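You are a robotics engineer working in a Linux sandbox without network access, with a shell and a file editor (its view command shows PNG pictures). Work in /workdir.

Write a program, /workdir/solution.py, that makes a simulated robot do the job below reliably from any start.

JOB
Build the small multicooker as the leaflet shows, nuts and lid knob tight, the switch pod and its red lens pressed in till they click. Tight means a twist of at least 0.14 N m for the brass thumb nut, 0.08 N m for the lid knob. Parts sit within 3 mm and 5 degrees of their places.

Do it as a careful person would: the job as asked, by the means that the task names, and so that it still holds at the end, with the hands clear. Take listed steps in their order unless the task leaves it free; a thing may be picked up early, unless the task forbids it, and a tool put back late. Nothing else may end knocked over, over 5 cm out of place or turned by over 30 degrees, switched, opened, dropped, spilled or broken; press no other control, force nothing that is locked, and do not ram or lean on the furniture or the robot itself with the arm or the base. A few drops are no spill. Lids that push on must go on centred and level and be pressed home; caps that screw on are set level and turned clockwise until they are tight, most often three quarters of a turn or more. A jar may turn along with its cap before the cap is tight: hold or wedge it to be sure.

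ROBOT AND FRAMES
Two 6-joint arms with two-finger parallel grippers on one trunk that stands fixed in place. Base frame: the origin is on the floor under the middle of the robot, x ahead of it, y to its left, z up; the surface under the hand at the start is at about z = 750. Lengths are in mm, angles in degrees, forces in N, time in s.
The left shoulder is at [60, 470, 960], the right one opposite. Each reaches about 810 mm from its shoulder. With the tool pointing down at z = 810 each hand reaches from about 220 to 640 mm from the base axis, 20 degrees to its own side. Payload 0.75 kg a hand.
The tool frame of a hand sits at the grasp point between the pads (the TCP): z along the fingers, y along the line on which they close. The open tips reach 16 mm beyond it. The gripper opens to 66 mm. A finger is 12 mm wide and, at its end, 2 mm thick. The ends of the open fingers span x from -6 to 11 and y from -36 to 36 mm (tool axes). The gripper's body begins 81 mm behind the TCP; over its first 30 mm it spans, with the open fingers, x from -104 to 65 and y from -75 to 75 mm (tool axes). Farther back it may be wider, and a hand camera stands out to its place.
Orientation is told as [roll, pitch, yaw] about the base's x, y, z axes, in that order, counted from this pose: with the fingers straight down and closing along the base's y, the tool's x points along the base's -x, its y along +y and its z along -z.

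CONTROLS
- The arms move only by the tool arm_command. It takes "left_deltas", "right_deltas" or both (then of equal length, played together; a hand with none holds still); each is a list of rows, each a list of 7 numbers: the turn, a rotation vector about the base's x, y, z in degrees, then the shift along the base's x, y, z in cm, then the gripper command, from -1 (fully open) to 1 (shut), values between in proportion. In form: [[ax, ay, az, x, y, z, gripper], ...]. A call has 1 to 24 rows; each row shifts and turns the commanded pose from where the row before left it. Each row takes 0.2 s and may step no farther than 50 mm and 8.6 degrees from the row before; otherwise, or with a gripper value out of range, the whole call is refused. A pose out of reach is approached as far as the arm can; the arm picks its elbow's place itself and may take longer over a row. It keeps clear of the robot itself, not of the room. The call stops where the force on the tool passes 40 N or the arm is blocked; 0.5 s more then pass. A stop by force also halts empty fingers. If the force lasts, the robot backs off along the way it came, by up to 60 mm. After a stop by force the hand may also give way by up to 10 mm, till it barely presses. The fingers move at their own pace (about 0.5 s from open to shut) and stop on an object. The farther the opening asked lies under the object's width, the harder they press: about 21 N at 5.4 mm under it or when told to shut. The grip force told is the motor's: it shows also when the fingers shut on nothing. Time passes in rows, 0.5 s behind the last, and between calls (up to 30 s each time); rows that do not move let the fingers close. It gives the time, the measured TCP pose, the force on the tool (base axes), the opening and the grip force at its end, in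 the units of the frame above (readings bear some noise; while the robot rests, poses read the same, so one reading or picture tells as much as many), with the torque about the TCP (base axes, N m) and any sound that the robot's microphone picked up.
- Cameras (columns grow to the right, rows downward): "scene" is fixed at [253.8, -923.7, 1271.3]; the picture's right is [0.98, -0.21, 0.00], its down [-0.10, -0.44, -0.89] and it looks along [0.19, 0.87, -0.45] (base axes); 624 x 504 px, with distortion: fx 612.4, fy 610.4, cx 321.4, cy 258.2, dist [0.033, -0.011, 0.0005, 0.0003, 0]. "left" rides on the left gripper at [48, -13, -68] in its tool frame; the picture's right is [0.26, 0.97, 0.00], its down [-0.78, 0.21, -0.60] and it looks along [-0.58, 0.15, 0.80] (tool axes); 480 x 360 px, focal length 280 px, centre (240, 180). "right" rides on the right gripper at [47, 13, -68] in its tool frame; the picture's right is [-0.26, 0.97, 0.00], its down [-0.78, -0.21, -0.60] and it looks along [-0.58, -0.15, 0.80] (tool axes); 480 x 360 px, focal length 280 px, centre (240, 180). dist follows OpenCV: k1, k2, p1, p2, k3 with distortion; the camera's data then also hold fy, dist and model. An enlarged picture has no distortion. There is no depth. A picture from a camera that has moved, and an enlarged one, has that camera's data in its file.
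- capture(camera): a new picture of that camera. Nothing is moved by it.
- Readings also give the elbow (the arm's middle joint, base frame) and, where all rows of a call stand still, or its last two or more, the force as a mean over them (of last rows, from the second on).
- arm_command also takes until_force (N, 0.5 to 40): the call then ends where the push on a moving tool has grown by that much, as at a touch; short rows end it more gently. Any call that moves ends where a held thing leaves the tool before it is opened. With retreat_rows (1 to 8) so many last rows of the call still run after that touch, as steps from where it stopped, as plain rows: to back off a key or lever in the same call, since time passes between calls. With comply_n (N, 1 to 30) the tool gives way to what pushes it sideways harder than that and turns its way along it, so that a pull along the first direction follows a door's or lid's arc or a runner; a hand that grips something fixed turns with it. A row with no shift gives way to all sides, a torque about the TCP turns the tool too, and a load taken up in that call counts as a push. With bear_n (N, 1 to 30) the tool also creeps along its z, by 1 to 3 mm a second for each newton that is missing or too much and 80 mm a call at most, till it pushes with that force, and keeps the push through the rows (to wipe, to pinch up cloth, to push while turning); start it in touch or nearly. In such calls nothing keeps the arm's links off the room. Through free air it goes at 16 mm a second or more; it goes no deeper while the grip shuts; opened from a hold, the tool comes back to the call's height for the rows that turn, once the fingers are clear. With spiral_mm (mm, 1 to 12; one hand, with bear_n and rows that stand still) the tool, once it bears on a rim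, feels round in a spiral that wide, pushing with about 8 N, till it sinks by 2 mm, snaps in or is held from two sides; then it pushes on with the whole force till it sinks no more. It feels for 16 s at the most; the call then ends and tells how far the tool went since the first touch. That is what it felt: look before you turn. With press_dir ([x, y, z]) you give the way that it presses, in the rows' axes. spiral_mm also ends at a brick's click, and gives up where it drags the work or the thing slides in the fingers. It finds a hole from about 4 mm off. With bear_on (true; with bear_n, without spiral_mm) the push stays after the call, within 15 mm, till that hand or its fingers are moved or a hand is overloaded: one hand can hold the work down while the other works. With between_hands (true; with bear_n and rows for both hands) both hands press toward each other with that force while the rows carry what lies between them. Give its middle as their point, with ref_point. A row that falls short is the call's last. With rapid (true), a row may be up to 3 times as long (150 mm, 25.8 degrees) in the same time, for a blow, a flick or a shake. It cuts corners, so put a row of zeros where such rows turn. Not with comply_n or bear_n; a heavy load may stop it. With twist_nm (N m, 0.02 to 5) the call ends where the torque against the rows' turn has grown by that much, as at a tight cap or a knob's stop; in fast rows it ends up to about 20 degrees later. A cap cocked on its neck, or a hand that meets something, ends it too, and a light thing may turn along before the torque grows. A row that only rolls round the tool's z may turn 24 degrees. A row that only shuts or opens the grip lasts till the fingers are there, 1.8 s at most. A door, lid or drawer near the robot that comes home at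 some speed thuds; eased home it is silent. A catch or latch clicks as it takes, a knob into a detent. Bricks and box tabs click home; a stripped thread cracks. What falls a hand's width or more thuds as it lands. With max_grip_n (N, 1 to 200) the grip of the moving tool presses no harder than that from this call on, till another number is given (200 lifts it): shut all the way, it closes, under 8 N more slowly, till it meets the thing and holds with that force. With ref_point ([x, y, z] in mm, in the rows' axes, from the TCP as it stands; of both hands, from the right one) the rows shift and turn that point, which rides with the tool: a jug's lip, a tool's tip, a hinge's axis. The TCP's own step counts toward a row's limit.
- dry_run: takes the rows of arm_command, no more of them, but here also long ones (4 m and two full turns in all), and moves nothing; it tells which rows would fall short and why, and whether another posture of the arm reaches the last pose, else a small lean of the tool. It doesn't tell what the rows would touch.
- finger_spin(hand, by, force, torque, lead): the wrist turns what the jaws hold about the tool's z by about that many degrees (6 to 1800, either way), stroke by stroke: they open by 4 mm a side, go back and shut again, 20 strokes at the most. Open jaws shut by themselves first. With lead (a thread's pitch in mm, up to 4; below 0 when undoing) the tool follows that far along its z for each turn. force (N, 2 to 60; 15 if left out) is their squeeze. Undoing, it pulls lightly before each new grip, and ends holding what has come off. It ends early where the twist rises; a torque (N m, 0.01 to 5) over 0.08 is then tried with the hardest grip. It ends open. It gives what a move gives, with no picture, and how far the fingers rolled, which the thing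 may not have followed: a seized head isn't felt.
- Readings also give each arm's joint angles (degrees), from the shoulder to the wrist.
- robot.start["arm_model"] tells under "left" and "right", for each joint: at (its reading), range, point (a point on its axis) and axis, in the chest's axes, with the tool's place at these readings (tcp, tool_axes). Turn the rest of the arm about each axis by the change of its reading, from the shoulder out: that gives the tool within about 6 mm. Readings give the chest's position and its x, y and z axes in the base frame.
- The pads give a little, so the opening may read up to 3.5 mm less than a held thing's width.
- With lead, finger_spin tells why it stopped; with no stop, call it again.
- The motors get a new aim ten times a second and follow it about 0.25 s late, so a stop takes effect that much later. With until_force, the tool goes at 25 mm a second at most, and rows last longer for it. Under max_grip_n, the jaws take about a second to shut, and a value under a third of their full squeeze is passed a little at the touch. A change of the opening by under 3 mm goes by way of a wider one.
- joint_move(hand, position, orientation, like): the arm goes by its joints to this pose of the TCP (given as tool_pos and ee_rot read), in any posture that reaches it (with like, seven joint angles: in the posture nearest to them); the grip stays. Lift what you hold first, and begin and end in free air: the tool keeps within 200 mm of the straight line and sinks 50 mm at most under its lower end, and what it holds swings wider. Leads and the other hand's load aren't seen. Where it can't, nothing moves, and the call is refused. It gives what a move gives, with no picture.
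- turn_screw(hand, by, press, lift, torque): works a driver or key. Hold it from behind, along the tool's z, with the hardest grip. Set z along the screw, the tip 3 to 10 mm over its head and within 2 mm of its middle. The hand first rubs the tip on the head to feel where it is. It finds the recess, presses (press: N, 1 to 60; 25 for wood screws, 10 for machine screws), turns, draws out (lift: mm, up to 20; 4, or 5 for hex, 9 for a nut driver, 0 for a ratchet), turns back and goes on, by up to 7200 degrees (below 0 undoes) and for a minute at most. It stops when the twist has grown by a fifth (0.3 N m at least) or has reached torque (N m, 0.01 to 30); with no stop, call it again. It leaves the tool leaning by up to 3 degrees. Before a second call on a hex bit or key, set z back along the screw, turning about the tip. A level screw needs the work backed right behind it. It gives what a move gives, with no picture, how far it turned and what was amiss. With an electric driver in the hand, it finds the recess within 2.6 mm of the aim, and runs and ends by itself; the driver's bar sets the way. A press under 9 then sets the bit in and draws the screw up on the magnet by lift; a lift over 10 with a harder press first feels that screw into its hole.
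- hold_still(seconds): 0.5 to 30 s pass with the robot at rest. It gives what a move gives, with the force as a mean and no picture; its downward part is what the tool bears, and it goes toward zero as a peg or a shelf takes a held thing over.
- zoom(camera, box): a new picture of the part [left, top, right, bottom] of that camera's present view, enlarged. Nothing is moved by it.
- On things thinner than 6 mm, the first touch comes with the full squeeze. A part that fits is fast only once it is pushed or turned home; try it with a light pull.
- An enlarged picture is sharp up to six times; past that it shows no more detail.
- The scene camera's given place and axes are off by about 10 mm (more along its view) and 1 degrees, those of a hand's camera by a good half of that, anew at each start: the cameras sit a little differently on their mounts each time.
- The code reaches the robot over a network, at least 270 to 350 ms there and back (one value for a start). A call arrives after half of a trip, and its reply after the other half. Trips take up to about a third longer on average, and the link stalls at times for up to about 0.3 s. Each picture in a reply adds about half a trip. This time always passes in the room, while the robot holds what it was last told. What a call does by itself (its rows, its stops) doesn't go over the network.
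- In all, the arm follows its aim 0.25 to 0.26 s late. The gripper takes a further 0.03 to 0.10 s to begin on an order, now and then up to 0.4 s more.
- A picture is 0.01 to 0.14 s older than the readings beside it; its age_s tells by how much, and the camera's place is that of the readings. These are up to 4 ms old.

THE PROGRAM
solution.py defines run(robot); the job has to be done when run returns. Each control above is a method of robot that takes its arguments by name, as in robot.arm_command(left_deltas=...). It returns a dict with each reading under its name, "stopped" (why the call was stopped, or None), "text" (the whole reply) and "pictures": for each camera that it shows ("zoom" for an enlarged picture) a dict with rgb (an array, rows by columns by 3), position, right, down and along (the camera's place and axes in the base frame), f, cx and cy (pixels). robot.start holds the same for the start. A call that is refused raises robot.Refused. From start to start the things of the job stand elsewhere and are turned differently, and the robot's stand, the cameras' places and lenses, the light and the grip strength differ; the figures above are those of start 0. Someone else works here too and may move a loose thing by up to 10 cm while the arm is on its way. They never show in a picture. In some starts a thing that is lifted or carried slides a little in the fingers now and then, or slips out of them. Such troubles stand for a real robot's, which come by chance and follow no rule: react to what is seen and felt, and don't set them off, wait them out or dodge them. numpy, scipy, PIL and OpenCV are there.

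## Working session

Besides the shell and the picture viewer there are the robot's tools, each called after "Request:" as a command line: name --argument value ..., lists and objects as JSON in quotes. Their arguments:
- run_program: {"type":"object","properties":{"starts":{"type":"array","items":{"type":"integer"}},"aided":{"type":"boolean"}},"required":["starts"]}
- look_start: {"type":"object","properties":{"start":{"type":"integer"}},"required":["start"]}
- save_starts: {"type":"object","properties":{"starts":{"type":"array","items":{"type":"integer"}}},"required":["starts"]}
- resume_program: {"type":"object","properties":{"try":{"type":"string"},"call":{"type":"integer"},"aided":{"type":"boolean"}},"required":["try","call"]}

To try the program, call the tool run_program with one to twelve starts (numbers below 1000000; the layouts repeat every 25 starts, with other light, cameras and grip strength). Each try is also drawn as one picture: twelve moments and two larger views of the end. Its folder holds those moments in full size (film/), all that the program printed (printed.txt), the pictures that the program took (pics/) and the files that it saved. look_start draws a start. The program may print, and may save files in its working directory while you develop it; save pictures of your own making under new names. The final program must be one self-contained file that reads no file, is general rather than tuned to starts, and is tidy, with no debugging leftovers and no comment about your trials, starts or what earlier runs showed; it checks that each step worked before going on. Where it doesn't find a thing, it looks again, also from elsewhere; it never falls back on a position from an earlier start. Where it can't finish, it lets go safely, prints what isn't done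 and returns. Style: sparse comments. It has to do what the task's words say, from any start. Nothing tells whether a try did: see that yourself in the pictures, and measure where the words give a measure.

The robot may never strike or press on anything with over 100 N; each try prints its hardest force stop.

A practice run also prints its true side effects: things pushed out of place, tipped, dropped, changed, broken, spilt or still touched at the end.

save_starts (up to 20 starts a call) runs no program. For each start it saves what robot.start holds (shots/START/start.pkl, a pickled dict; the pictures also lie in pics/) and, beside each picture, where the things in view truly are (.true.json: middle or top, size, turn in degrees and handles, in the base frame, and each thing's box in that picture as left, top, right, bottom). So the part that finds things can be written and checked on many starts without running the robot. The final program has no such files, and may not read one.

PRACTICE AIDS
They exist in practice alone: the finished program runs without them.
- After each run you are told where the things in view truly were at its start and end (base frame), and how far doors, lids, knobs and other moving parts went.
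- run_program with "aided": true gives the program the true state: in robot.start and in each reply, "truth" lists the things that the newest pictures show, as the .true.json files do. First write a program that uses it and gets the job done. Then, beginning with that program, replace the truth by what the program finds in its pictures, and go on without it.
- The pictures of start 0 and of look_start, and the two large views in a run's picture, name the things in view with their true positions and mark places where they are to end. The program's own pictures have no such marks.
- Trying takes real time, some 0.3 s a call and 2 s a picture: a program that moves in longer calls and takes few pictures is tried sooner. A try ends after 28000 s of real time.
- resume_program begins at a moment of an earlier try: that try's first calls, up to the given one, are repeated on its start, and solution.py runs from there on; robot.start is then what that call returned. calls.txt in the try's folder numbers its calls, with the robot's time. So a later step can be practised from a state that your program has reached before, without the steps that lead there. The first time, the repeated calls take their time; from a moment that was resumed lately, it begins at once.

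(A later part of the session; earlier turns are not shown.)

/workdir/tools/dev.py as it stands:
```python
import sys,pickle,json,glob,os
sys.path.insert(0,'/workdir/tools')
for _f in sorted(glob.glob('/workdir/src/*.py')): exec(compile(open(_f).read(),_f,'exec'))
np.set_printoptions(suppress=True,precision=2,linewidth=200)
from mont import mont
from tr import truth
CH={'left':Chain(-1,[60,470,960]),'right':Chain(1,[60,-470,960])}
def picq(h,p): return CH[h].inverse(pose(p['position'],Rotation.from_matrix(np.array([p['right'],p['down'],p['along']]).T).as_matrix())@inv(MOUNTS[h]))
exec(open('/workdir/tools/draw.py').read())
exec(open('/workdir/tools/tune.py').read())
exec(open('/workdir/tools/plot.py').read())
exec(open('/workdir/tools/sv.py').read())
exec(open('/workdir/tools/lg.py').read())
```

```bash
cd /workdir && cat src/i_skills.py src/e_rig.py
```

```text
# ---------------------------------------------------------------- looking, taking and setting down

# For the left camera: its place, the heading of its sight and its angle from the vertical.
SURVEY = [(290, 420, 1050, 5, 22), (290, 220, 1060, 0, 22), (300, 30, 1040, -10, 28), (500, 150, 1050, 60, 22),
          (560, 480, 1050, -70, 15), (620, 230, 1040, -140, 8), (600, 480, 1050, 130, 8)]
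SURVEY_PAIRS = [(0, 2), (1, 1), (2, 0), (3, 4), (5, 6), (4, 3), (6, 5)]


def parking(hand):
    return pose([340, -hand.chain.side * 530, 1010], tool_axes(0))


def demand(condition, complaint):
    if not condition:
        raise Setback(complaint)


class Worker:
    """Moves one arm at a time, finds the parts, takes them and sets them down."""

    def __init__(self, robot):
        self.rig = Rig(robot)
        self.hands, self.world, self.white = self.rig.hands, None, {}

    # ---- moving

    def travel(self, hand, goal):
        for mover, T in [(other, parking(other)) for other in self.hands if other is not hand] + [(hand, goal)]:
            if mover is hand or norm(gap(mover.tool, T)) > 25:
                mover.drift = np.eye(4)
                stopped = self.rig.follow({mover: route(self.world, mover, T, 30.0 if mover.held else 45.0)})
                demand(not stopped, stopped)

    def line(self, hand, goal, step=12.0, **options):
        stopped = self.rig.line(hand, goal, step, **options)
        demand(not stopped, stopped)

    def settle(self, hand, goal, step, tolerance):
        """Brings the finger tips to where they are at the goal; returns what is left, in the tool's axes."""
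        for tries in range(6):
            left = (apply(goal, TIP) - apply(hand.tool, TIP)) @ goal[:3, :3]
            near = np.abs(left * [1, 0.7, 0.9]).max() < tolerance and (tries or norm(gap(hand.tool, goal)[:3]) < 2)
            if near or tries == 5 or (tries > 1 and left[2] > 4):
                return left
            self.line(hand, goal, step)

    # ---- looking

    def view_of(self, hand, picture, camera):
        view, tool = View(picture, camera, self.white[hand]), camera @ inv(self.rig.cal.mount(hand.name))
        if hand.held:
            view.hiders = [(FINGER, tool @ np.diag([1, side, 1, 1]) @ pose(EY * (hand.opening + 1) / 2)) for side in (1, -1)]
        else:
            for corners in finger_corners(hand.opening, 2.0):
                view.cover(apply(tool, corners))
        return view

    def look(self, hand):
        picture = self.rig.shoot(hand)
        self.rig.locate(hand, picture, learn=hand.held is None)
        return self.view_of(hand, picture, hand.camera)

    def look_closely(self, hand, point, radius):
        """An enlarged view of what lies within the radius of the point."""
        lens = self.rig.robot.start["pictures"][hand.name]
        local, frame = apply(inv(hand.camera), point), np.array(lens["rgb"].shape[1::-1]) / 2
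        half = frame * np.clip(radius * lens["f"] / local[2] / frame[1], 1 / 6, 1)
        middle = np.clip(local[:2] / local[2] * lens["f"] + [lens["cx"], lens["cy"]], half, 2 * frame - half)
        picture = self.rig.shoot(hand, np.r_[middle - half, middle + half] if half[0] < frame[0] else None)
        return self.view_of(hand, picture, hand.camera)

    def look_at(self, point, distance, avoid=()):
        """Goes to look at the point; returns the hand and its line of sight."""
        hand, T, sight = vantage(self.world, [hand for hand in self.hands if hand.held is None], point, distance, avoid)
        hand.width = FULL_OPEN
        self.travel(hand, T)
        return hand, sight

    def survey(self):
        """Calibrates both arms on the mat's grid and finds the mat and all parts."""
        rig, cal, shots = self.rig, self.rig.cal, []
        for lower in (0, 35):
            for pair in SURVEY_PAIRS:
                ways = {}
                for hand, (x, y, z, towards, slant) in zip(self.hands, (SURVEY[k] for k in pair)):
                    side = -hand.chain.side
                    camera = pose([x, side * y, z - lower], rot(2, side * towards) @ rot(1, 180 - slant) @ rot(2, 90))
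                    ways[hand] = hand.track(camera @ inv(cal.mount(hand.name)))
                rig.follow(ways)
                shots += [(hand, hand.q, rig.shoot(hand)) for hand in self.hands]
            if min(cal.begin([(hand.name, q, picture) for hand, q, picture in shots]).values()) > 2:
                break
        else:
            raise Setback("the mat's grid does not show")
        rig.follow({hand: hand.track(parking(hand)) for hand in self.hands})
        for hand in self.hands:
            pictures = [picture for h, _, picture in shots if h is hand]
            self.white[hand] = np.median(np.log(4.0 + np.vstack([p["rgb"][mat_pixels(np.float32(p["rgb"]))] for p in pictures])), 0)
            mount, T = cal.mount(hand.name), np.eye(4)
            fingers = View(dict(pictures[0], rgb=np.uint8(np.median([p["rgb"] for p in pictures], 0))), mount)
            for reach in (6, 3, 1.5):
                fit = refine(OPEN_FINGERS, [fingers], T, np.eye(4), about(spread_of(0.3, 3), T, mount[:3, 3]), reach=reach)
                T = fit.T
            if fit.share > 0.8:
                cal.pin(hand.name, TIP - apply(T, TIP))
        views = []
        for hand, q, picture in shots:
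            camera = cal.locate(hand.name, q, picture, False)
            views.append(self.view_of(hand, picture, cal.camera(hand.name, q)[0] if camera is None else camera))
        self.world = World(find_mat(views, cal.x[30:]))
        self.find(self.world.things, views)
        self.world.fence_leaflet()

    def find(self, things, views, near=None):
        """Finds these parts in the views, and takes more where too little shows; first about `near`, if given."""
        world, spots, probed = self.world, self.world.spots(25.0).reshape(-1, 3) + 8 * EZ, []
        for thing in things:
            thing.T = None
        unseen, area, fresh, hunches = np.ones(len(spots), bool), (None, 0.0), list(views), []
        for _ in range(30):
            for thing in [thing for thing in things if thing.T is None and fresh]:
                stand = thing.kind.name == "paddle" and area[0] is None
                merit, T = detect(world, thing, views, *((world.origin + STAND, 30.0) if stand else area))
                if merit > (0.32 if thing.shape.radius > 30 or area[1] == 25 else 0.45):
                    thing.T = T
                elif merit > 0.15:
                    hunches.append((merit, thing, apply(T, thing.kind.middle)))
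            missing = [thing for thing in things if thing.T is None]
            if not missing:
                return
            for view in fresh:
                unseen &= ~(view.shows(spots, world.solids()) & (norm(spots - view.camera[:3, 3]) < 1.5 * view.f))
            hunches = sorted((h for h in hunches if h[1].T is None and all(norm(h[2] - p) > 15 for p in probed)), key=lambda h: -h[0])
            wanted = unseen * (1 + 30 * (norm(spots - near) < 130) if near is not None else 1)
            worth = (norm(spots[:, None] - spots) < 110) @ wanted * unseen
            close = hunches and (hunches[0][0] > 0.3 or worth.max() < 8)
            if not close and not unseen.any():
                break
            point = hunches[0][2] if close else near if near is not None and not views else spots[worth.argmax()]
            unseen &= norm(spots - point) > 40
            probed.append(point)
            try:
                hand, _ = self.look_at(point, max(190, 3 * hunches[0][1].shape.radius) if close else 290)
            except Setback:
                fresh = []
                continue
            fresh = [self.look(hand)] + ([self.look_closely(hand, point, hunches[0][1].shape.radius + 25)] if close else [])
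            views, area = views + fresh, (point, 25 if close else 220)
        raise Setback("the %s cannot be found" % missing[0].kind.name)

    def confirm(self, thing, hand):
        """Measures the part under the hand anew; tells whether it still is where it was thought to be."""
        before, shape, others = thing.T, thing.shape, self.world.solids([thing])
        views = [self.look(hand)]
        if shape.radius > 60:
            spread = about(spread_of([0.6, 0.6, 1.5], [2.5, 2.5, 1]), before, apply(hand.tool, TIP))
            fit = snap(shape, views, before, spread, others, 4.0)
            found = fit.share > 0.42
        else:
            views.append(self.look_closely(hand, thing.middle, shape.radius + 12))
            merit, fit = search(self.world, thing.kind, views, np.r_[thing.middle[:2], self.world.floor(thing.middle)], others, before)
            found = merit > 0.33
        if not found:
            thing.lose(thing.middle)
            self.find([thing], views[:1], thing.last)
            return False
        thing.T = thing.kind.matched(fit.T, before)
        return norm(gap(before, thing.T) / [8, 8, 8, 8, 8, 4]) < 1

    def size_up(self, hand, views, others):
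        """Measures how the part sits in the hand."""
        shape, tool, pivot = hand.held.shape, hand.tool, apply(hand.tool, TIP - 3 * EZ)
        before = tool @ hand.taken

        def fitted(T, loose):
            spread = about(spread_of(np.array([1.2, 1.7, 1.2]) * loose, np.array([1.0, 0.4, 1.0]) * loose, tool[:3, :3]), T, pivot)
            return snap(shape, views, T, spread, others, 1.5 + shape.radius / 30)

        fit = fitted(before, 1)
        if fit.share < 0.6:
            offsets = np.array(list(itertools.product(np.arange(-9, 10, 1.5), [0], np.arange(-4.5, 13, 1.5)))) @ tool[:3, :3].T
            Ts = [nudged(before, np.r_[tool[:3, :3] @ [a, b, 0], 0, 0, 0], pivot)
                  for a in ((-6, -3, 0, 3, 6) if shape.radius > 60 else (0,)) for b in range(-30, 31, 5)]
            scores = np.array([evidence(shape, views, T, offsets, 1.0) for T in Ts])
            slid = max((fitted(shifted(Ts[k], offsets[scores[k].argmax()]), 1.5) for k in np.argsort(-scores.max(1))[:3]),
                       key=lambda f: f.share)
            if slid.share > fit.share + 0.08:
                fit, hand.taken = slid, inv(tool) @ slid.T
        demand(fit.share > 0.33, "the %s does not show in the hand" % hand.held.kind.name)
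        hand.hold = inv(tool) @ fit.T
        return fit

    # ---- handling

    def pick(self, thing, move):
        """Takes the part, unless it has moved; tells whether it did."""
        hand, grip = move.hand, move.grip
        hand.width = grip.opening
        self.travel(hand, hover(thing.T @ grip.T))
        if not self.confirm(thing, hand):
            return False
        goal = thing.T @ grip.T
        self.settle(hand, hover(goal, 0.3), 20.0, 2.5)
        left = self.settle(hand, goal, 8.0, 1.0)
        demand(norm(left) < 3, "the fingers do not get round the %s" % thing.kind.name)
        self.rig.set_fingers(hand, 0)
        hand.grip = grip
        demand(hand.gripping and hand.opening < grip.width + 3, "the fingers missed the %s" % thing.kind.name)
        hand.held = thing
        hand.hold = hand.taken = shifted(inv(grip.T), left * [1, 0, 1])
        return True

    def release(self, hand):
        hand.held.T = hand.tool @ hand.hold
        self.rig.set_fingers(hand, hand.grip.opening, slack=True)
        hand.held = None
        self.back_off(hand)

    def back_off(self, hand):
        tool = hand.tool
        self.line(hand, hover(tool, 0.25), 6.0, rest=0, touching=True)
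        self.line(hand, hover(tool), 20.0)

    def lay(self, thing, move):
        """Sets the held part down on the table."""
        hand = move.hand
        self.travel(hand, shifted(move.goal, 14 * EZ) @ inv(hand.hold))
        self.size_up(hand, [self.look_closely(hand, apply(hand.tool @ hand.hold, thing.kind.middle), thing.shape.radius + 12)],
                     self.world.solids([thing]))
        goal = thing.kind.matched(move.goal, hand.tool @ hand.hold)
        self.line(hand, shifted(goal, 6 * EZ) @ inv(hand.hold), 8.0, rest=0)
        self.line(hand, shifted(goal, -1.2 * EZ) @ inv(hand.hold), 3.0, touching=True)
        self.release(hand)
        thing.T = goal


# ---------------------------------------------------------------- the arms

PLAY = np.array([0.26, 0.73, 0.48, 0.12, 0.1, 0.33])
SAG = np.array([0, 0.17, 0.115, 0, 0, 0])
NOISE = np.array([0.12, 0.2, 0.3, 0.35, 0.5, 0.4])
FULL_OPEN = 66.0


class Hand:
    """One arm. Poses given to it and told by it are true ones, not readings.

    `aim` is where the joints would come to rest but for their friction, which acts like play.
    """

    def __init__(self, rig, name):
        self.rig, self.name = rig, name
        self.chain = rig.cal.chains[name]
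        self.read(rig.robot.start)
        self.aim, self.lessons = self.q, 0
        self.drift = np.eye(4)
        self.width = FULL_OPEN
        self.held = self.hold = self.taken = self.grip = None

    def read(self, reply):
        roll, pitch, yaw = reply[self.name + "_ee_rot"]
        told = pose(reply[self.name + "_tool_pos"], rot(2, yaw) @ rot(1, pitch) @ rot(0, roll) @ rot(1, 180))
        angles = np.delete(reply[self.name + "_joint angles"], 2)
        T, trust = self.chain.forward(angles), np.array([1, 1, 1, 0.1, 0.1, 0.1])
        J = self.chain.jacobian(angles, T[:3, 3])[0]
        self.q = angles + np.linalg.solve(J.T * trust @ J + np.eye(6), J.T * trust @ gap(T, told))
        self.opening = reply[self.name + "_opening"]
        self.force = np.array(reply.get(self.name + "_mean force", reply[self.name + "_contact_force"]))
        self.spin, self.twist = self.chain.side * self.q[5], -T[:3, 2] @ reply[self.name + "_wrist_torque"]

    def tool_at(self, q):
        return self.drift @ self.chain.forward(q + self.rig.cal.joint_errors(self.name, q.reshape(-1, 6)[-1]))

    @property
    def tool(self):
        return self.tool_at(self.q)

    @property
    def camera(self):
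        return self.tool @ self.rig.cal.mount(self.name)

    @property
    def gripping(self):
        return self.opening > max(self.grip.width - 6, 0.4 * self.grip.width)

    def readings_for(self, T):
        """The joint readings at which the tool truly has the poses T."""
        q = self.chain.inverse(inv(self.drift) @ T)
        return q - self.rig.cal.joint_errors(self.name, q.reshape(-1, 6)[-1])

    def reaches(self, T, spare=0.0):
        q = self.readings_for(T)
        return np.all((q > JOINT_LOW + spare) & (q < JOINT_HIGH - spare), axis=-1)

    def track(self, goal, start=None, step=45.0, straight=False):
        """Joint readings, one for each row, from `start` to the true pose `goal`."""
        q0 = self.q if start is None else start
        share = np.linspace(0, 1, 25)[:, None]
        if straight:
            origin = self.tool_at(q0)
            whole = gap(origin, goal) * share
            turns = Rotation.from_rotvec(whole[:, :3], degrees=True).as_matrix()
            way = self.readings_for(pose(origin[:3, 3] + whole[:, 3:], turns @ origin[:3, :3]))
            way += (1 - share) * (q0 - way[0])
        else:
            way = q0 + share * (self.readings_for(goal) - q0)
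        poses = self.chain.forward(way)
        turns = Rotation.from_matrix(poses[1:, :3, :3] @ np.swapaxes(poses[:-1, :3, :3], 1, 2)).magnitude()
        cost = np.maximum(norm(np.diff(poses[:, :3, 3], axis=0)) / step, np.degrees(turns) / min(7.2, 1 + step / 3))
        cost = np.r_[0, np.cumsum(cost + 1e-6)]
        marks = np.linspace(0, cost[-1], int(np.ceil(cost[-1])) + 1)[1:]
        return np.stack([np.interp(marks, cost, way[:, j]) for j in range(6)], -1)

    def steadied(self, way, point):
        """The way with those of the big joints at rest that would hardly turn; the others keep `point` on course."""
        still = np.r_[np.abs(way - self.q).max(0)[:3] < [0.13, 0.2, 0.12], [False] * 3]
        J = self.chain.jacobian(way[-1], point)[0] * np.array([0.8, 0.8, 0.8, 1, 1, 0.6])[:, None]
        skipped = (way - self.q) * still
        return way - skipped + skipped @ (np.linalg.pinv(J * ~still) @ J).T

    def command(self, aim):
        return self.chain.forward(aim - SAG * self.chain.jacobian(aim, EZ)[1])

    def rows_for(self, way):
        """Rows that lead the joints along `way`, each joint's play being taken up as it turns."""
        aim, at, rows = self.aim, self.q, []
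        last = self.command(aim)
        for q in way:
            moved = np.abs(q - at) > 0.03
            aim, at = np.where(moved, q + PLAY * np.sign(q - at), aim), np.where(moved, q, at)
            step = gap(last, self.command(aim))
            parts = int(max(norm(step[:3]) / 8.5, norm(step[3:]) / 49.5)) + 1
            rows += [self.row(step / parts)] * parts
            last = nudged(last, step)
        return rows, aim, at

    def row(self, step=np.zeros(6)):
        return [float(v) for v in (*step[:3], *step[3:] / 10, 1 - 2 * self.width / FULL_OPEN)]


class Rig:
    """The robot: moves the hands and takes pictures."""

    def __init__(self, robot):
        self.robot = robot
        model = robot.start["arm_model"]
        chest = np.round(robot.start["chest position"])
        self.cal = Calibration({name: Chain(side, chest + model[name]["point"][1])
                                for name, side in (("left", -1), ("right", 1))})
        self.hands = [Hand(self, name) for name in ("left", "right")]
        self.reply, self.sounds = robot.start, []

    @property
    def latched(self):
        return bool(self.sounds) and self.sounds[-1] != "pop"

    def take(self, reply):
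        self.reply = reply
        self.sounds += re.findall("snap|click|pop", str(reply.get("heard")))
        for hand in self.hands:
            if hand.name + "_tool_pos" in reply:
                hand.read(reply)
        return reply

    def send(self, rows, **options):
        """Plays the rows of each hand; returns why that was cut short, or None."""
        count = max(len(r) for r in rows.values())
        rows = {hand: r + [hand.row()] * (count - len(r)) for hand, r in rows.items()}
        for first in range(0, count, 24):
            self.take(self.robot.arm_command(**{hand.name + "_deltas": r[first:first + 24] for hand, r in rows.items()},
                                             **options))
            if self.reply["stopped"]:
                for hand in rows:
                    hand.aim, hand.lessons = hand.q, 0
                return self.reply["stopped"]
        return None

    def follow(self, ways, rest=1, touching=False, **options):
        """Leads each hand along its joint readings; unless it may be touching something, learns from where it ends."""
        plans = {hand: hand.rows_for(way) for hand, way in ways.items()}
        stopped = self.send({hand: plan[0] + [hand.row()] * rest for hand, plan in plans.items()}, **options)
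        for hand, (_, aim, at) in plans.items():
            if not stopped:
                hand.lessons += not touching
                gain, miss = max(0.25, 1 / (hand.lessons + 0.3)), np.clip(hand.q - at, -1.5, 1.5)
                lesson = gain * miss + 0.8 * (1 - gain) * (miss - np.clip(miss, -NOISE, NOISE))
                hand.aim = aim if touching else aim + lesson * (np.abs(aim - hand.aim) > 0.01)
        return stopped

    def line(self, hand, goal, step=12.0, point=None, **options):
        way = hand.track(goal, step=step, straight=True)
        return self.follow({hand: hand.steadied(way, apply(goal, 12 * EZ) if point is None else point)}, **options)

    def roll(self, hand, to, pace, **options):
        """Turns the last joint alone, clockwise toward greater angles."""
        by = to - hand.chain.side * hand.aim[5]
        count = int(abs(by) / pace) + 1
        stopped = self.send({hand: [hand.row(np.r_[hand.command(hand.aim)[:3, 2] * by / count, 0, 0, 0])] * count}, **options)
        if not stopped:
            hand.aim = np.r_[(hand.aim if hand.held else hand.q)[:5], hand.chain.side * to]
        return stopped

    def set_fingers(self, hand, width, slack=False):
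        """Sets the opening; with `slack`, first takes all strain out of the arm."""
        rows = []
        if slack:
            rows, hand.aim = [hand.row(gap(hand.command(hand.aim), hand.command(hand.q)))], hand.q
        hand.width = float(np.clip(width, 0, FULL_OPEN))
        return self.send({hand: rows + [hand.row()]})

    def shoot(self, hand, box=None):
        if box is None:
            return self.take(self.robot.capture(camera=hand.name))["pictures"][hand.name]
        return self.take(self.robot.zoom(camera=hand.name, box=[float(v) for v in box]))["pictures"]["zoom"]

    def locate(self, hand, picture, learn=True):
        """Corrects the hand's pose by the grid in the picture; tells whether that could be done."""
        camera = self.cal.locate(hand.name, hand.q, picture, learn)
        if camera is not None:
            hand.drift = camera @ inv(self.cal.camera(hand.name, hand.q)[0])
        return camera is not None
```

```bash
cd /workdir && cat tools/tn.py tools/show.py tools/dbg.py tools/ed.py; tail -40 runs/038_start0/trace.txt; ls runs/038_start0 | head -30
```

```text
# tn.py kind 'runglob' ... [fix=1.0,2.0] [held] [wide]: tune a shape on the logged close-ups
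exec(open('/workdir/tools/dev.py').read())
name=sys.argv[1]; kind=KINDS[name]; V=[];TS=[];SP=[];TAG=[]; args=sys.argv[2:]
fix=[x for a in args if a.startswith('fix=') for x in a[4:].split(',')]
for d in sorted(d for a in args if '_' in a or '*' in a for d in glob.glob('/workdir/runs/'+a)):
    if not os.path.exists(d+'/log.pkl'): continue
    L,S=load_run(os.path.basename(d)); ks=sorted(L)
    for k in ks:
        e=L[k]
        if not e['things'] or (e['f']<400 and 'wide' not in args): continue
        nx=[L[j] for j in ks if j>k and L[j]['things'] and norm(gap(L[j]['camera'],e['camera']))>1e-3]; nx=nx[0] if nx else dict(things=[t for t,_ in S['things']],held=None)
        for i,n in enumerate(NAMES):
            if n!=name: continue
            held=e['held']==i
            if held and 'held' not in args: continue
            T=e['tool']@(nx if nx['held']==i else e)['hold'] if held else nx['things'][i] if nx['held'] in (i,e['held']) or e['things'][i] is None else e['things'][i]
            if T is None: continue
            v=view_of(e); c=apply(T,kind.shape.centre)
            if v.frames(v.project(apply(T,kind.shape.points))).mean()<(.5 if kind.shape.radius<40 else .03) or norm(c-v.camera[:3,3])>260: continue
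            v.hiders=v.hiders+[(KINDS[m].shape,e['tool']@e['hold'] if e['held']==j else U) for j,(m,U) in enumerate(zip(NAMES,e['things'])) if j!=i and U is not None]
            low=apply(T,kind.hull)[:,2].min(); floor=MAT_Z if low>757 else TABLE_Z
            onfloor=not held and abs(low-floor)<5 and (tilt_of(T)<4 or abs(tilt_of(T)-90)<4)
            if onfloor:
                sight=c-v.camera[:3,3]; T=shifted(T,sight/sight[2]*(floor-low))
            sp=about(spread_of([.3,.3,2],[2,2,.5]) if onfloor else spread_of(2,2),T,c)
            f=refine(kind.shape,[v],T,T,sp,reach=2.); f=refine(kind.shape,[v],f.T,T,sp,reach=1.)
            if f.share>.45: V.append(v); TS.append(f.T if not onfloor else shifted(f.T,0*EZ)); SP.append(sp); TAG.append('%s:%d%s %.2f'%(d[-10:],k,'h' if held else 'f' if onfloor else '',f.share))
pick=np.unique(np.linspace(0,len(V)-1,min(len(V),18)).astype(int)); V,TS,SP,TAG=([x[i] for i in pick] for x in (V,TS,SP,TAG))
sh,Ts,text=tune_src(name.upper(),V,TS,SP,fixed=fix,wide=.3,sig=.7); print(text); print(len(V),np.round([refine(sh,[v],T,T,s,reach=.5).share for v,T,s in zip(V,Ts,SP)],2))
pick=np.unique(np.linspace(0,len(V)-1,min(len(V),6)).astype(int))
tile([label(overlay(V[i],[(sh,Ts[i])],k=1),TAG[i]) for i in pick],3)
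# show.py RUN call call ... : pictures with the model as believed at the next picture (suffix r = raw)
exec(open('/workdir/tools/dev.py').read())
L,S=load_run(sys.argv[1]); ks=sorted(L); ims=[]
for a in sys.argv[2:]:
    k=int(a.rstrip('rb')); e=L[k]; nx=[L[j] for j in ks if j>k and L[j]['things'] and norm(gap(L[j]['camera'],e['camera']))>1e-3]
    it=[] if a.endswith('r') else items_of(e,None if a.endswith('b') else nx[0] if nx else dict(things=[t for t,_ in S['things']],held=None))
    ims.append(label(overlay(view_of(e),it,k=1),a))
tile(ims,min(3,len(ims)))
import pickle as _pk, time as _tm, base64 as _b64, traceback as _tb
class Quit(BaseException): pass
def quit_(): raise Quit()
LOG=[]; NOW=[0]; CALL=[0]; STOP=99; RESUME=None
np.set_printoptions(suppress=True,precision=1,linewidth=200)
_out=open('trace.txt','w')
def say(*a): print('%4d'%CALL[0],*a,file=_out,flush=True)
_print=print
def print(*a,**k):
    _print(*a,**k)
    if 'file' not in k: say('##',*a)
class Counting:
    def __init__(s,r): s._r=r; s.start=r.start; s.Refused=r.Refused
    def __getattr__(s,n):
        def f(**k):
            CALL[0]+=1; r=getattr(s._r,n)(**k); s.last=r; NOW[0]=r.get('time_s',NOW[0])
            if r.get('stopped'): say('STOPPED',n,r['stopped'])
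            snd=[l for l in r['text'].split('\n') if any(w in l.lower() for w in ('sound','heard','click','thud','crack'))]
            if snd: say('SOUND',repr(r.get('heard')))
            return r
        return f
def state(job):
    W=job.world
    return dict(call=CALL[0],x=job.rig.cal.x,P=job.rig.cal.P,hands=[((h.aim,h.lessons),h.drift,h.width,job.white[h],W.things.index(h.held) if h.held else None,h.hold,(h.grip.T,h.grip.width) if h.grip else None) for h in job.hands],origin=W.origin,things=[(t.T,t.built) for t in W.things],leaflet=W.leaflet.corners if W.leaflet else None,site=job.site,kept=job.kept,done=job.done,lens={n:{k:(v if k!='rgb' else v.shape) for k,v in p.items()} for n,p in job.rig.robot.start['pictures'].items()},model=job.rig.robot.start['arm_model'])
def restore(job,S):
    job.rig.cal.x,job.rig.cal.P=S['x'],S['P']; W=job.world=World(S['origin']); W.leaflet=Block(PALE,S['leaflet']) if S['leaflet'] is not None else None
    for t,(T,b) in zip(W.things,S['things']): t.T,t.built,t.loose=T,b,b and t.kind.name in ('pot','lid','knob')
    for h,(aim,drift,width,white,held,hold,grip) in zip(job.hands,S['hands']):
        (h.aim,h.lessons),h.drift,h.width,job.white[h],h.hold=aim,drift,width,white,hold; h.taken=hold; h.held=None if held is None else W.things[held]; h.grip=Grip(*grip) if grip else None
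    job.site,job.kept,job.done=S['site'],S['kept'],S['done']; CALL[0]=S['call']
def hook(cls,name,after=None,before=None):
    f=getattr(cls,name)
    def g(self,*a,**k):
        c=before(self,*a,**k) if before else None
        r=f(self,*a,**k)
        if after: after(self,r,c,*a,**k)
        return r
    setattr(cls,name,g)
def save(job,tag):
    _pk.dump(state(job),open('state_%d.pkl'%CALL[0],'wb')); say('=====',tag,'t=%.0f cpu=%.0f wall=%.0f'%(NOW[0],_tm.process_time(),_tm.time()-T0))
def _view(self,v,c,hand,picture,camera):
    v.call=CALL[0]; W=self.world
    LOG.append(dict(call=picture.get('call',CALL[0]),hand=hand.name,camera=camera,f=v.f,middle=v.middle,white=v.white,opening=hand.opening,tool=camera@inv(self.rig.cal.mount(hand.name)),held=W.things.index(hand.held) if hand.held else None,hold=hand.hold,q=hand.q,things=[t.T for t in W.things] if W else None))
hook(Worker,'view_of',_view)
hook(Rig,'shoot',lambda s,r,c,*a,**k:r.update(call=CALL[0]))
hook(Worker,'travel',lambda s,r,c,h,G:say('travel',h.name,G[:3,3].round(),'err',gap(G,h.tool)))
hook(Worker,'settle',lambda s,r,c,h,*a,**k:say('  settle',r,CALL[0]-c),lambda *a,**k:CALL[0])
hook(Worker,'confirm',lambda s,r,c,t,h:say('confirm',t.kind.name,r,gap(c,t.T),'tilt %.0f'%tilt_of(t.T),'drift',gap(inv(h.drift)@h.tool,h.tool)),lambda s,t,h:t.T)
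hook(Worker,'size_up',lambda s,r,c,h,*a:say('  size_up %.2f'%r.share,'len %d'%r.length,gap(inv(h.grip.T),h.hold),'open %.1f'%h.opening))
hook(Worker,'pick',lambda s,r,c,t,m:say('picked',r,'open %.1f of %.1f'%(m.hand.opening,m.grip.width)),lambda s,t,m:say('PICK',t.kind.name,m.hand.name,t.middle.round(),'tilt %.0f'%(180-tilt_of(t.T@m.grip.T)),'->','seat' if m.final else m.goal[:3,3].round(),'tilt %.0f'%(180-tilt_of(m.goal@m.grip.T))))
hook(Worker,'find',lambda s,r,c,ts,*a:say('found',[(t.kind.name,*t.middle.round().astype(int).tolist(),round(tilt_of(t.T))) for t in ts]))
hook(Job,'build',lambda s,r,c,st:say('built',st.name),lambda s,st:(save(s,st.name),s.done<STOP or quit_()))
hook(Job,'place_base',lambda s,r,c:say('site',s.site[:3,3],heading(s.site[:3,0]).round(1),'origin',s.world.origin),lambda s:save(s,'base'))
_demand=demand
import sys as _sys
def _tr(fr,ev,arg):
    if ev=='call' and fr.f_code.co_name=='inspect':
        def loc(fr,ev,arg):
            L=fr.f_locals
            if 'off' in L and L['off'] is not LASTOFF[0]: LASTOFF[0]=L['off']; say('inspect %.2f/%.2f'%(L['seated'].share,L['fit'].share),gap(L['seat'],L['seated'].T)[2:],L['off'])
            return loc
        return loc
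LASTOFF=[None]
_inspect=Job.inspect
def _insp(s,*a):
    _sys.settrace(_tr)
    try: return _inspect(s,*a)
    finally: _sys.settrace(None)
Job.inspect=_insp
hook(Job,'find_cooker',lambda s,r,c,*a:say('  cooker %.2f/%.2f'%(SNAPS[-3].share,SNAPS[-1].share),'len %d'%SNAPS[-1].length,gap(c,SNAPS[-3].T)[2:],gap(c,SNAPS[-1].T)[2:]),lambda s,*a:s.world.all('base')[0].T)
STRICT=99; SETBACKS=[0]
def _strict(s):
    SETBACKS[0]+=1
    if SETBACKS[0]>STRICT: raise Quit()
def _strict2(s):
    e=_sys.exc_info()[1]
    if isinstance(e,Quit): raise e
    if not isinstance(e,Setback): say(_tb.format_exc()[-1200:])
    _strict(s)
hook(Job,'regain',None,_strict2)
hook(Job,'line_up',lambda s,r,c,st,h:say('lined up',gap(r,h.tool@h.hold)))
hook(Job,'wiggle',lambda s,r,c,h,seat,z,rad:say('  wiggle',rad,z,gap(seat,h.tool@h.hold),h.force))
_refine=refine; LAST=[None]
def refine(*a,**k):
    LAST[0]=_refine(*a,**k); return LAST[0]
hook(Job,'find_parent',lambda s,r,c,st,*a:say('  parent %.2f'%SNAPS[-1].share,'len %d'%SNAPS[-1].length,gap(c,r)),lambda s,st,*a:s.world.all(st.parent)[0].T@st.seat)
def _line(s,r,c,h,G,*a,**k):
    if k.get('touching'): say('  touch',gap(G,h.tool),'F',h.force)
hook(Rig,'line',_line)
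JL=[]
def _fb(s,ways,**k): return {h:(h.q,h.aim)+h.rows_for(w) for h,w in ways.items()}
def _fa(s,r,c,ways,**k):
    for h,w in ways.items(): JL.append(dict(call=CALL[0],hand=h.name,q0=c[h][0],aim0=c[h][1],rows=c[h][2],aim=c[h][3],at=c[h][4],way=w,q=h.q,learnt=h.aim,k=k,stopped=r,held=h.held is not None,t=NOW[0]))
hook(Rig,'follow',_fa,_fb)
_detect=detect
def detect(w,t,*a,**k):
    r=_detect(w,t,*a,**k)
    if r[0]<.45: say('  detect',t.kind.name,'%.2f'%r[0],None if r[1] is None else r[1][:3,3].round())
    return r
_search=search
def search(w,kind,views,spot,others,before=None):
    r=_search(w,kind,views,spot,others,before)
    if before is not None and r[1]: say('  search %.2f share %.2f'%(r[0],r[1].share))
    return r
def run(robot):
    global T0; T0=_tm.time()
    robot=Counting(robot)
    if RESUME:
        S=_pk.loads(_b64.b64decode(RESUME)); robot.start=dict(robot.start,arm_model=S['model'],pictures={n:dict(p,rgb=np.zeros(p['rgb'],np.uint8)) for n,p in S['lens'].items()})
    job=Job(robot)
    if RESUME: restore(job,S)
    try: main(job)
    except Setback as e: print('Not done:',e)
    except Quit: pass
    except Exception: print(_tb.format_exc()[-900:])
    finally:
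        _pk.dump(LOG,open('log.pkl','wb')); _pk.dump(JL,open('joints.pkl','wb'))
        if job.world: save(job,'end')
        _print('done',job.done,'calls',CALL[0],'t=%.0f cpu=%.0f wall=%.0f'%(NOW[0],_tm.process_time(),_tm.time()-T0))
def main(job):
    try: job.work()
    except Exception as e: print('Not done:',e); job.regain()
    job.insist(job.withdraw)
hook(Rig,'roll',lambda s,r,c,h,to,pace,**k:(pace<23 or k) and say('  roll %.0f->%.0f tw %.2f'%(c,h.spin,h.twist),'open',h.opening,'F',h.force),lambda s,h,*a,**k:h.spin)
hook(Job,'regrip',lambda s,r,c,w,spin,off:say('regrip %.2f'%LAST[0].share,'h %.1f'%(w.left/360),'z %.1f'%(LAST[0].T[2,3]-c[2,3]),'moved',gap(c,s.seat(w.step))[3:5],'in hand',w.hand.hold[:3,3],w.hand.opening,'t %.0f'%NOW[0]),lambda s,w,*a:s.seat(w.step))
_snap=snap; SNAPS=[]
def snap(*a,**k):
    SNAPS.append(_snap(*a,**k)); return SNAPS[-1]
hook(Job,'off_axis',lambda s,r,c,t:say('  off axis',t.kind.name,r[:2]))
_hunt=hunt
def hunt(*a,**k):
    SNAPS.append(_hunt(*a,**k)); return SNAPS[-1]
def sub(f,a,b,n=1):
    f=f if '/' in f else __import__('glob').glob('/workdir/src/'+f+'_*.py')[0]
    s=open(f).read(); assert s.count(a)>=1,(f,a); open(f,'w').write(s.replace(a,b,n))
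def between(f,a,b,new):
    f=f if '/' in f else __import__('glob').glob('/workdir/src/'+f+'_*.py')[0]
    s=open(f).read(); i=s.index(a); j=s.index(b,i) if b else len(s); open(f,'w').write(s[:i]+new+s[j:])
 582   parent 0.00 len 0 [0. 0. 0. 0. 0. 0.]
 584   size_up 0.62 len 654 [ 1.6 -2.2  3.3 -3.8  1.3  3.9] open 19.2
 584   parent 0.00 len 0 [0. 0. 0. 0. 0. 0.]
 584 lined up [-0.2 -0.5 -0.   1.8 -0.3 47. ]
 585   touch [-0.8 -0.5  0.2  0.8 -1.8  5. ] F [ 3.3 -3.6  7.6]
 586   wiggle 1.8 41.08260158047074 [-0.1 -0.3  0.2  1.8  0.1 43.6] [ 5.7 -5.7  2.3]
 587   touch [-0.2 -0.4 -0.1  0.8  0.2  4. ] F [ 0.3 -0.1  4.7]
 589   size_up 0.62 len 643 [ 1.4 -0.4  3.2 -0.5  1.6  1.2] open 19.0
 589   cooker 0.00/0.00 len 0 [0. 0. 0. 0.] [ 0. -8. -8.  0.]
 589   parent 0.00 len 0 [0. 0. 0. 0. 0. 0.]
 591   size_up 0.63 len 643 [ 1.4 -0.3  3.3 -0.3  1.6  1.1] open 19.0
 591   parent 0.00 len 0 [0. 0. 0. 0. 0. 0.]
 593   size_up 0.64 len 644 [ 1.4 -0.1  3.2 -0.2  1.6  1.1] open 19.0
 593   parent 0.00 len 0 [0. 0. 0. 0. 0. 0.]
 593 lined up [ 0.2 -0.3 -0.   1.4  0.3 46.7]
 594   touch [-0.6 -0.8 -0.1  0.4 -0.1  6.5] F [ 5.1 -5.3  1.6]
 595   wiggle 2.6 42.53869814533914 [-0.5 -0.3 -0.1  2.5  1.1 45.9] [ 6.4 -5.1  1.2]
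 596   touch [-0.6 -0.4  0.4  1.7  0.4  6.3] F [0.  1.9 6.1]
 598   size_up 0.63 len 651 [ 0.6 -0.4  2.6 -0.2  2.1  1. ] open 19.0
 598   cooker 0.00/0.00 len 0 [0. 0. 0. 0.] [ 0. -8. -8.  0.]
 598   parent 0.00 len 0 [0. 0. 0. 0. 0. 0.]
 600   size_up 0.62 len 645 [ 1.3 -0.2  3.3 -0.1  1.8  0.9] open 19.0
 600   parent 0.00 len 0 [0. 0. 0. 0. 0. 0.]
 602   size_up 0.62 len 645 [ 0.9 -0.2  2.9 -0.1  1.9  1. ] open 19.0
 602   parent 0.00 len 0 [0. 0. 0. 0. 0. 0.]
 602 lined up [ 0.2 -0.1  0.6  0.5  1.5 47.4]
 603   touch [-0.7 -0.3  0.3 -0.5 -1.2  4.9] F [ 3.3 -1.9  6.6]
 604   wiggle 1.8 41.00384134655644 [-0.2  0.   0.1  1.3  2.  44.5] [ 5.5 -5.5  1.8]
 605   touch [-0.5 -0.3  0.4  1.1  0.8  5. ] F [-1.   2.3  5.2]
 607   size_up 0.61 len 632 [ 0.8  1.1  2.7  2.1  2.  -0.9] open 19.0
 607   cooker 0.00/0.00 len 0 [0. 0. 0. 0.] [ 0. -8. -8.  0.]
 607   parent 0.00 len 0 [0. 0. 0. 0. 0. 0.]
 609   size_up 0.64 len 632 [ 1.2  1.2  3.1  2.2  1.9 -1. ] open 19.0
 609   parent 0.00 len 0 [0. 0. 0. 0. 0. 0.]
 609 lined up [ 0.3  0.1 -0.7  0.3  0.7 47.1]
 610   touch [-0.4 -0.4  0.1  1.  -0.6  5.4] F [ 5.9 -3.7  2.8]
 611   wiggle 3.2 41.44123322052974 [-0.4 -0.1  0.   1.1  1.5 44.4] [ 6.  -4.8  1.4]
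 612   touch [-0.6 -0.5  0.2  0.6 -0.3  5.1] F [-3.3  3.5  0.2]
 613 ## Setback: the paddle does not go in
 613 ===== end t=1230 cpu=38 wall=1125
calls.txt
film
film.png
joints.pkl
log.pkl
pics
printed.txt
solution.py
state_393.pkl
state_502.pkl
state_546.pkl
state_571.pkl
state_613.pkl
trace.txt
```

```bash
cd /workdir && cat src/g_world.py
```

```text
# ---------------------------------------------------------------- what is where

class Thing:
    """A part and its pose, which is None while it is lost; `last` then tells where it was."""

    def __init__(self, kind, T=None):
        self.kind, self.shape, self.T = kind, kind.shape, T
        self.built, self.loose, self.last = False, False, None

    @property
    def middle(self):
        return apply(self.T, self.kind.middle)

    def lose(self, where):
        self.T, self.last = None, np.r_[where[:2], MAT_Z]


class World:
    """The mat, the fixtures and the parts."""

    def __init__(self, origin):
        self.origin = origin
        self.things = [Thing(kind) for kind in KINDS.values() for _ in range(COUNTS[kind.name])]
        self.obstacles = [(MAT, pose(origin))]
        self.leaflet = None

    def all(self, name):
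        return [thing for thing in self.things if thing.kind.name == name]

    def solids(self, skip=()):
        return [(FIXTURES, pose(self.origin))] + [(t.shape, t.T) for t in self.things if t.T is not None and t not in skip]

    def inset(self, points):
        """How far inside the mat's edge the points lie."""
        p = np.asarray(points)[..., :2] - self.origin[:2]
        return np.minimum(p - MAT_LOW, MAT_HIGH - p).min(-1)

    def floor(self, points):
        return np.where(self.inset(points) > 0, MAT_Z, TABLE_Z)

    def decks(self, point):
        """The heights of those built parts under the point on which a small part can lie."""
        return [t.T[2, 3] + z for name, radius, z in (("base", 77, 20.0), ("plate", 50, 14.0)) for t in self.all(name)
                if t.built and norm((point - t.T[:3, 3])[:2]) < radius]

    def spots(self, pitch):
        """Points all over that part of the table on which things may lie."""
        xs, ys = np.meshgrid(np.arange(-212, 250, pitch), np.arange(-580, 581, pitch), indexing="ij")
        points = np.stack([xs, ys, 0 * xs], -1) + self.origin
        points[..., 2] = self.floor(points)
        return points

    def open_space(self, skip, kept):
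        """A function that tells how far points on the table lie from anything there and from the outlines `kept`."""
        spots = self.spots(3.0)
        free = np.pad(np.ones(np.array(spots.shape[:2]) - 2, np.uint8), 1)

        def cells(points):
            return (points - spots[0, 0])[..., [1, 0]] / 3.0

        outlines = [apply(T, piece.edges[:, :3]) for shape, T in self.solids(skip) for piece in shape.pieces]
        for outline in outlines + list(kept) + [self.leaflet.corners]:
            cv2.fillConvexPoly(free, cv2.convexHull(cells(outline).round().astype(np.int32)), 0)
        space = cv2.distanceTransform(free, cv2.DIST_L2, 5) * 3.0
        return lambda points: sample(space, cells(points) + 0.5)

    def laid(self, kind, R, xy):
        """The pose in which a part with the axes R rests with its middle over xy."""
        T = pose(np.r_[xy[:2], 0] - R @ kind.middle, R)
        points = apply(T, kind.shape.points)
        return shifted(T, EZ * np.max(self.floor(points) - points[:, 2]))

    def fence_leaflet(self):
        """Keeps the hands out of the place behind the parts where the leaflet leans."""
        points = np.vstack([apply(t.T, t.kind.hull) for t in self.things if t.T is not None]) - self.origin
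        front = max(208, points[np.abs(points[:, 1]) < 280, 0].max(initial=0) + 8)
        corners = mirrored([(front, 300, -12), (front + 115, 300, 260), (front + 400, 300, 260), (front + 400, 300, -12)])
        self.leaflet = Block(PALE, corners + self.origin)

    def room(self, balls, skip=(), within=12.0):
        """The room that each ball has, counted up to `within`."""
        p, r = balls[..., :3].reshape(-1, 3), balls[..., 3].ravel()
        shoulder = np.hypot(p[:, 0] - 60, np.abs(p[:, 1]) - 470)
        found = np.minimum.reduce([r + within, p[:, 2] - TABLE_Z, np.maximum(p[:, 0] - 140, p[:, 2] - 860),
                                   np.maximum(shoulder - 105, p[:, 2] - 1000)])
        if self.leaflet:
            found = np.minimum(found, self.leaflet.distance(p))
        for shape, T in self.obstacles + self.solids(skip):
            near = np.nonzero(norm(p - apply(T, shape.centre)) < shape.radius + found)[0]
            if len(near):
                found[near] = shape.distance(apply(inv(T), p[near]), found[near])
        return (found - r).reshape(balls.shape[:-1])


# ---------------------------------------------------------------- finding things in pictures

def find_mat(views, lines_at):
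    """The origin of the mat: that crossing of its grid which puts its edges where they show."""
    share = np.linspace(0.03, 0.97, 24)[:, None]
    corners = np.array([MAT_LOW, (MAT_HIGH[0], MAT_LOW[1]), MAT_HIGH, (MAT_LOW[0], MAT_HIGH[1])])
    edge = np.vstack([a + share * (b - a) for a, b in zip(corners, np.roll(corners, -1, 0))])
    inward = np.repeat([(0, 1), (-1, 0), (0, -1), (1, 0)], len(share), 0)
    origins = np.array(list(itertools.product(range(5, 15), range(-6, 7)))) * GRID + lines_at - [3.8, 8.9]
    score = np.zeros(len(origins))
    for view, side in itertools.product(views, (1, -1)):
        xy = origins[:, None] + edge + side * 20 * inward
        uv = view.project(np.dstack([xy, np.full(xy.shape[:2], MAT_Z)]))
        score += side * np.sum((view.likeness(BLUE, uv) - 0.4) * view.frames(uv), 1)
    return np.r_[origins[score.argmax()], MAT_Z]


def colour_share(shape, T, views, others=()):
    """How well the colours in the pictures agree with the shape at T."""
    pick = np.arange(0, len(shape.skin), len(shape.skin) // 150 + 1)
    points, normals = apply(T, shape.skin[pick, :3] + 0.4 * shape.skin[pick, 3:]), shape.skin[pick, 3:] @ T[:3, :3].T
    total, weights = 0.0, 1e-6
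    for view in views:
        weight = np.maximum(np.sum(unit(view.camera[:3, 3] - points) * normals, 1), 0)
        weight *= view.shows(points, [(shape, T)] + list(others))
        for colour in set(shape.colours[pick]):
            total += np.sum(view.likeness(colour, view.project(points)) * weight * (shape.colours[pick] == colour))
        weights += weight.sum()
    return total / weights


def proposals(world, kind, views, others, near, within):
    """Places, the likeliest first, where the pictures show the colours of this kind of part."""
    shape = kind.shape
    pitch = np.clip(shape.radius / 4, 4, 10)
    spots = world.spots(pitch)
    wanted = norm(spots - near)[..., None] < within if near is not None else np.ones(spots.shape[:2] + (1,), bool)
    spots, best = spots[wanted[..., 0]], np.full(wanted.shape[:2], -1.0)
    masks = [view.free.copy() for view in views]
    for (view, mask), (other, T) in itertools.product(zip(views, masks), others):
        for piece in other.pieces:
            view.cover(apply(T, piece.edges[::3, :3]), mask)
    for rest in kind.rests[:2]:
        top = np.nonzero((shape.skin[:, 3:] @ rest[2] > 0.3) & ~shape.blocks(shape.skin[:, :3] + 0.3 * shape.skin[:, 3:], 2000 * rest[2]))[0]
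        top = top[np.linspace(0, len(top) - 1, int(np.clip(shape.radius / 2, 6, 30))).astype(int)]
        lowest = (kind.hull @ rest[2]).min()
        inner = (shape.skin[top, :3] - kind.middle) @ rest.T
        inner[:, 2] = shape.skin[top, :3] @ rest[2] - lowest
        inner = (rot(2, 137.5 * np.arange(len(top)) - heading(inner)) @ inner[..., None])[..., 0]
        outer = ring_points(norm(inner[:, :2]).max() + 0.6 * inner[:, 2].max() + 5, inner[:, 2].mean(), 6)
        colours = np.r_[shape.colours[top], np.full(6, np.bincount(shape.colours[top]).argmax())]
        signs = np.r_[np.full(len(top), 1 / len(top)), np.full(6, -0.6 / 6)]
        total, weights = np.zeros(len(spots)), np.zeros(len(spots))
        for view, mask in zip(views, masks):
            seen = np.nonzero(sample(mask, view.project(spots + EZ * inner[:, 2].mean())))[0]
            uv = view.project(spots[seen, None] + np.r_[inner, outer])
            free = sample(mask, uv)
            value = sum((view.likeness(c, uv[:, colours == c]) * free[:, colours == c]) @ signs[colours == c] for c in set(colours))
            weight = (view.f / norm(spots[seen] - view.camera[:3, 3])) ** 2
            total[seen] += weight * value
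            weights[seen] += weight * (free[:, :len(top)].mean(1))
        best[wanted[..., 0]] = np.maximum(best[wanted[..., 0]], total / (weights + 0.3))
    peaks = (best >= cv2.dilate(best, np.ones((7, 7)))) & (best > 0.12)
    return world.spots(pitch)[peaks][np.argsort(-best[peaks])]


def best_views(views, point, radius, others, count=3):
    points = point + np.r_[ring_points(0.7 * radius, 0, 8), [EZ * radius / 2]]
    worth = np.array([view.shows(points, others).mean() * view.scale(point) ** 0.7 for view in views])
    return [views[k] for k in np.argsort(-worth)[:count] if worth[k] > 0.3 * worth.max()]


def stances(world, kind, spot):
    """The poses in which the part may rest about the spot, in groups, each with its likelihood and sway."""
    inset, reach = world.inset(spot), norm(kind.hull[:, :2]).max()
    levels = [z for z, there in ((MAT_Z, inset > -12), (TABLE_Z, inset < -3)) if there] + world.decks(spot)
    downhill = unit(np.array([world.inset(spot - e) - world.inset(spot + e) for e in np.eye(3)]))
    steepest = min(np.degrees(np.arctan(1.2 * (MAT_Z - TABLE_Z) / reach)), 30)
    tilts = np.linspace(0, steepest, 3 if steepest > 12 else 2)[1:] if -reach - 5 < inset < 12 else ()
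    for k, rest in enumerate(kind.rests):
        Rs = rot(2, kind.headings(rest, 10 if kind.shape.radius > 50 else 24 if kind.round else 15)) @ rest
        for z in levels:
            Ts = pose(spot * [1, 1, 0] - Rs @ kind.middle, Rs)
            yield shifted(Ts, EZ * (z - (kind.hull @ rest[2]).min() - Ts[0, 2, 3])), (1, 0.8, 0.7)[min(k, 2)], kind.sway
        for tilt in tilts if k < 2 else ():
            yield [world.laid(kind, rotvec(tilt * np.cross(EZ, downhill)) @ R, spot) for R in Rs], (0.9, 0.7)[k], 4.0


def evidence(shape, views, T, offsets, blurred):
    """How much speaks for the shape at T shifted by each offset, when it may lie `blurred` mm off."""
    total = 0.0
    for view in views:
        level = int(np.clip(np.round(np.log2(blurred * view.scale(apply(T, shape.centre)))), 0, 4))
        on, whole = view.support(view.lines(shape, T, most=200), T, offsets, level)
        total = total + on - 0.25 * whole
    return total


def hunt(shape, views, T, spread, others, reach):
    """As `snap`, but also from the likeliest level shifts within reach, lest the lines catch on the wrong edges."""
    offsets = np.array(list(itertools.product(*[np.linspace(-reach, reach, 13)] * 2, [0])))
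    scores = np.float32(evidence(shape, views, T, offsets, reach / 8)).reshape(13, 13)
    peaks = np.nonzero((scores >= cv2.dilate(scores, np.ones((3, 3)))).ravel())[0]
    fits = [refine(shape, views, shifted(T, offsets[k]), T, spread, others, 1.0) for k in peaks[np.argsort(-scores.ravel()[peaks])[:3]]]
    return max(fits + [snap(shape, views, T, spread, others, 0.6 * reach)], key=lambda fit: fit.share)


def merit_of(shape, fit, views, others):
    least = 2.5 * shape.radius * views[0].scale(fit.T[:3, 3])
    return fit.share * colour_share(shape, fit.T, views, others) ** 0.4 * fit.length / np.hypot(fit.length, least)


def search(world, kind, views, spot, others, before=None):
    """The merit and the best fit of this kind of part about the spot, be it as `before` or resting in any way."""
    shape = kind.shape
    others = [(s, T) for s, T in others if norm(apply(T, s.centre) - spot) < s.radius + shape.radius + 120]
    views = best_views(views, spot + kind.middle / 2 if before is None else apply(before, kind.middle), shape.radius, others)
    if not views:
        return 0.0, None
    pitch = np.clip(shape.radius / 8, 2, 4.5)
    offsets = np.array(list(itertools.product(*[np.arange(-4, 5) * pitch] * 2, [0])))

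    def settled(T, likely, sway):
        spread = about(spread_of([sway, sway, 8], [5, 5, 0.5 + 0.4 * sway]), T, apply(T, shape.centre))
        fit = refine(shape, views, T, T, spread, others, 1.6 * pitch)
        if fit.share > 0.25:
            fit = refine(shape, views, fit.T, T, spread, others, 0.7 * pitch)
        return (fit.share - 0.3) * fit.length * likely, fit, likely, sway

    tries = []
    for Ts, likely, sway in stances(world, kind, spot):
        scores = np.array([evidence(shape, views[:2], T, offsets, 0.6 * pitch) for T in Ts])
        for rank, k in enumerate(np.argsort(-scores.max(1))[:2]):
            tries.append((scores[k].max() * likely * 0.8 ** rank, shifted(Ts[k], offsets[scores[k].argmax()]), likely, sway))
    tries.sort(key=lambda t: -t[0])
    found = [settled(*t[1:]) for t in tries[:1] + [t for t in tries[1:5] if t[0] > 0.5 * tries[0][0]]]
    if before is not None:
        found.append(settled(before, 1.1, 0.4 if tilt_of(before) < 2 else 3.0))
    _, fit, likely, sway = max(found, key=lambda f: f[0])
    if not kind.round and tilt_of(fit.T) < 35 and fit.share > 0.25:
        Ts = fit.T @ pose((0, 0, 0), rot(2, kind.headings(np.eye(3), 200 / shape.radius)))
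        scores = np.array([evidence(shape, views, T, np.zeros((1, 3)), 2.0)[0] for T in Ts])
        peaks = np.nonzero((scores >= np.roll(scores, 1)) & (scores >= np.roll(scores, -1)))[0]
        found += [settled(Ts[k], likely, sway) for k in peaks[np.argsort(-scores[peaks])[:3]]]
    fit = max(found, key=lambda f: f[0])[1]
    return merit_of(shape, fit, views, others), fit


def about(spread, T, pivot):
    """The covariance of the pose T from one whose turns are about the pivot."""
    lever = np.eye(6)
    lever[3:, :3] = np.radians(np.cross(np.eye(3), T[:3, 3] - pivot)).T
    return lever @ spread @ lever.T


def detect(world, thing, views, near=None, within=0.0, tries=5):
    """Looks for a part in the pictures, away from the other parts; returns its merit and pose."""
    others, best = world.solids([thing]), (0.0, None)
    spots = list(proposals(world, thing.kind, views, others, near, within)[:tries])
    for spot in spots if near is None else [np.r_[near[:2], world.floor(near)]] + spots:
        merit, fit = search(world, thing.kind, views, spot, others)
        if merit > best[0]:
            points = apply(fit.T, thing.shape.points[::7])
            inside = [s.distance(apply(inv(T), points), 0).min() for s, T in others]
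            if min(inside) > -4 or thing.kind.name == "paddle":
                best = merit, fit.T
        if best[0] > 0.4:
            break
    return best
```

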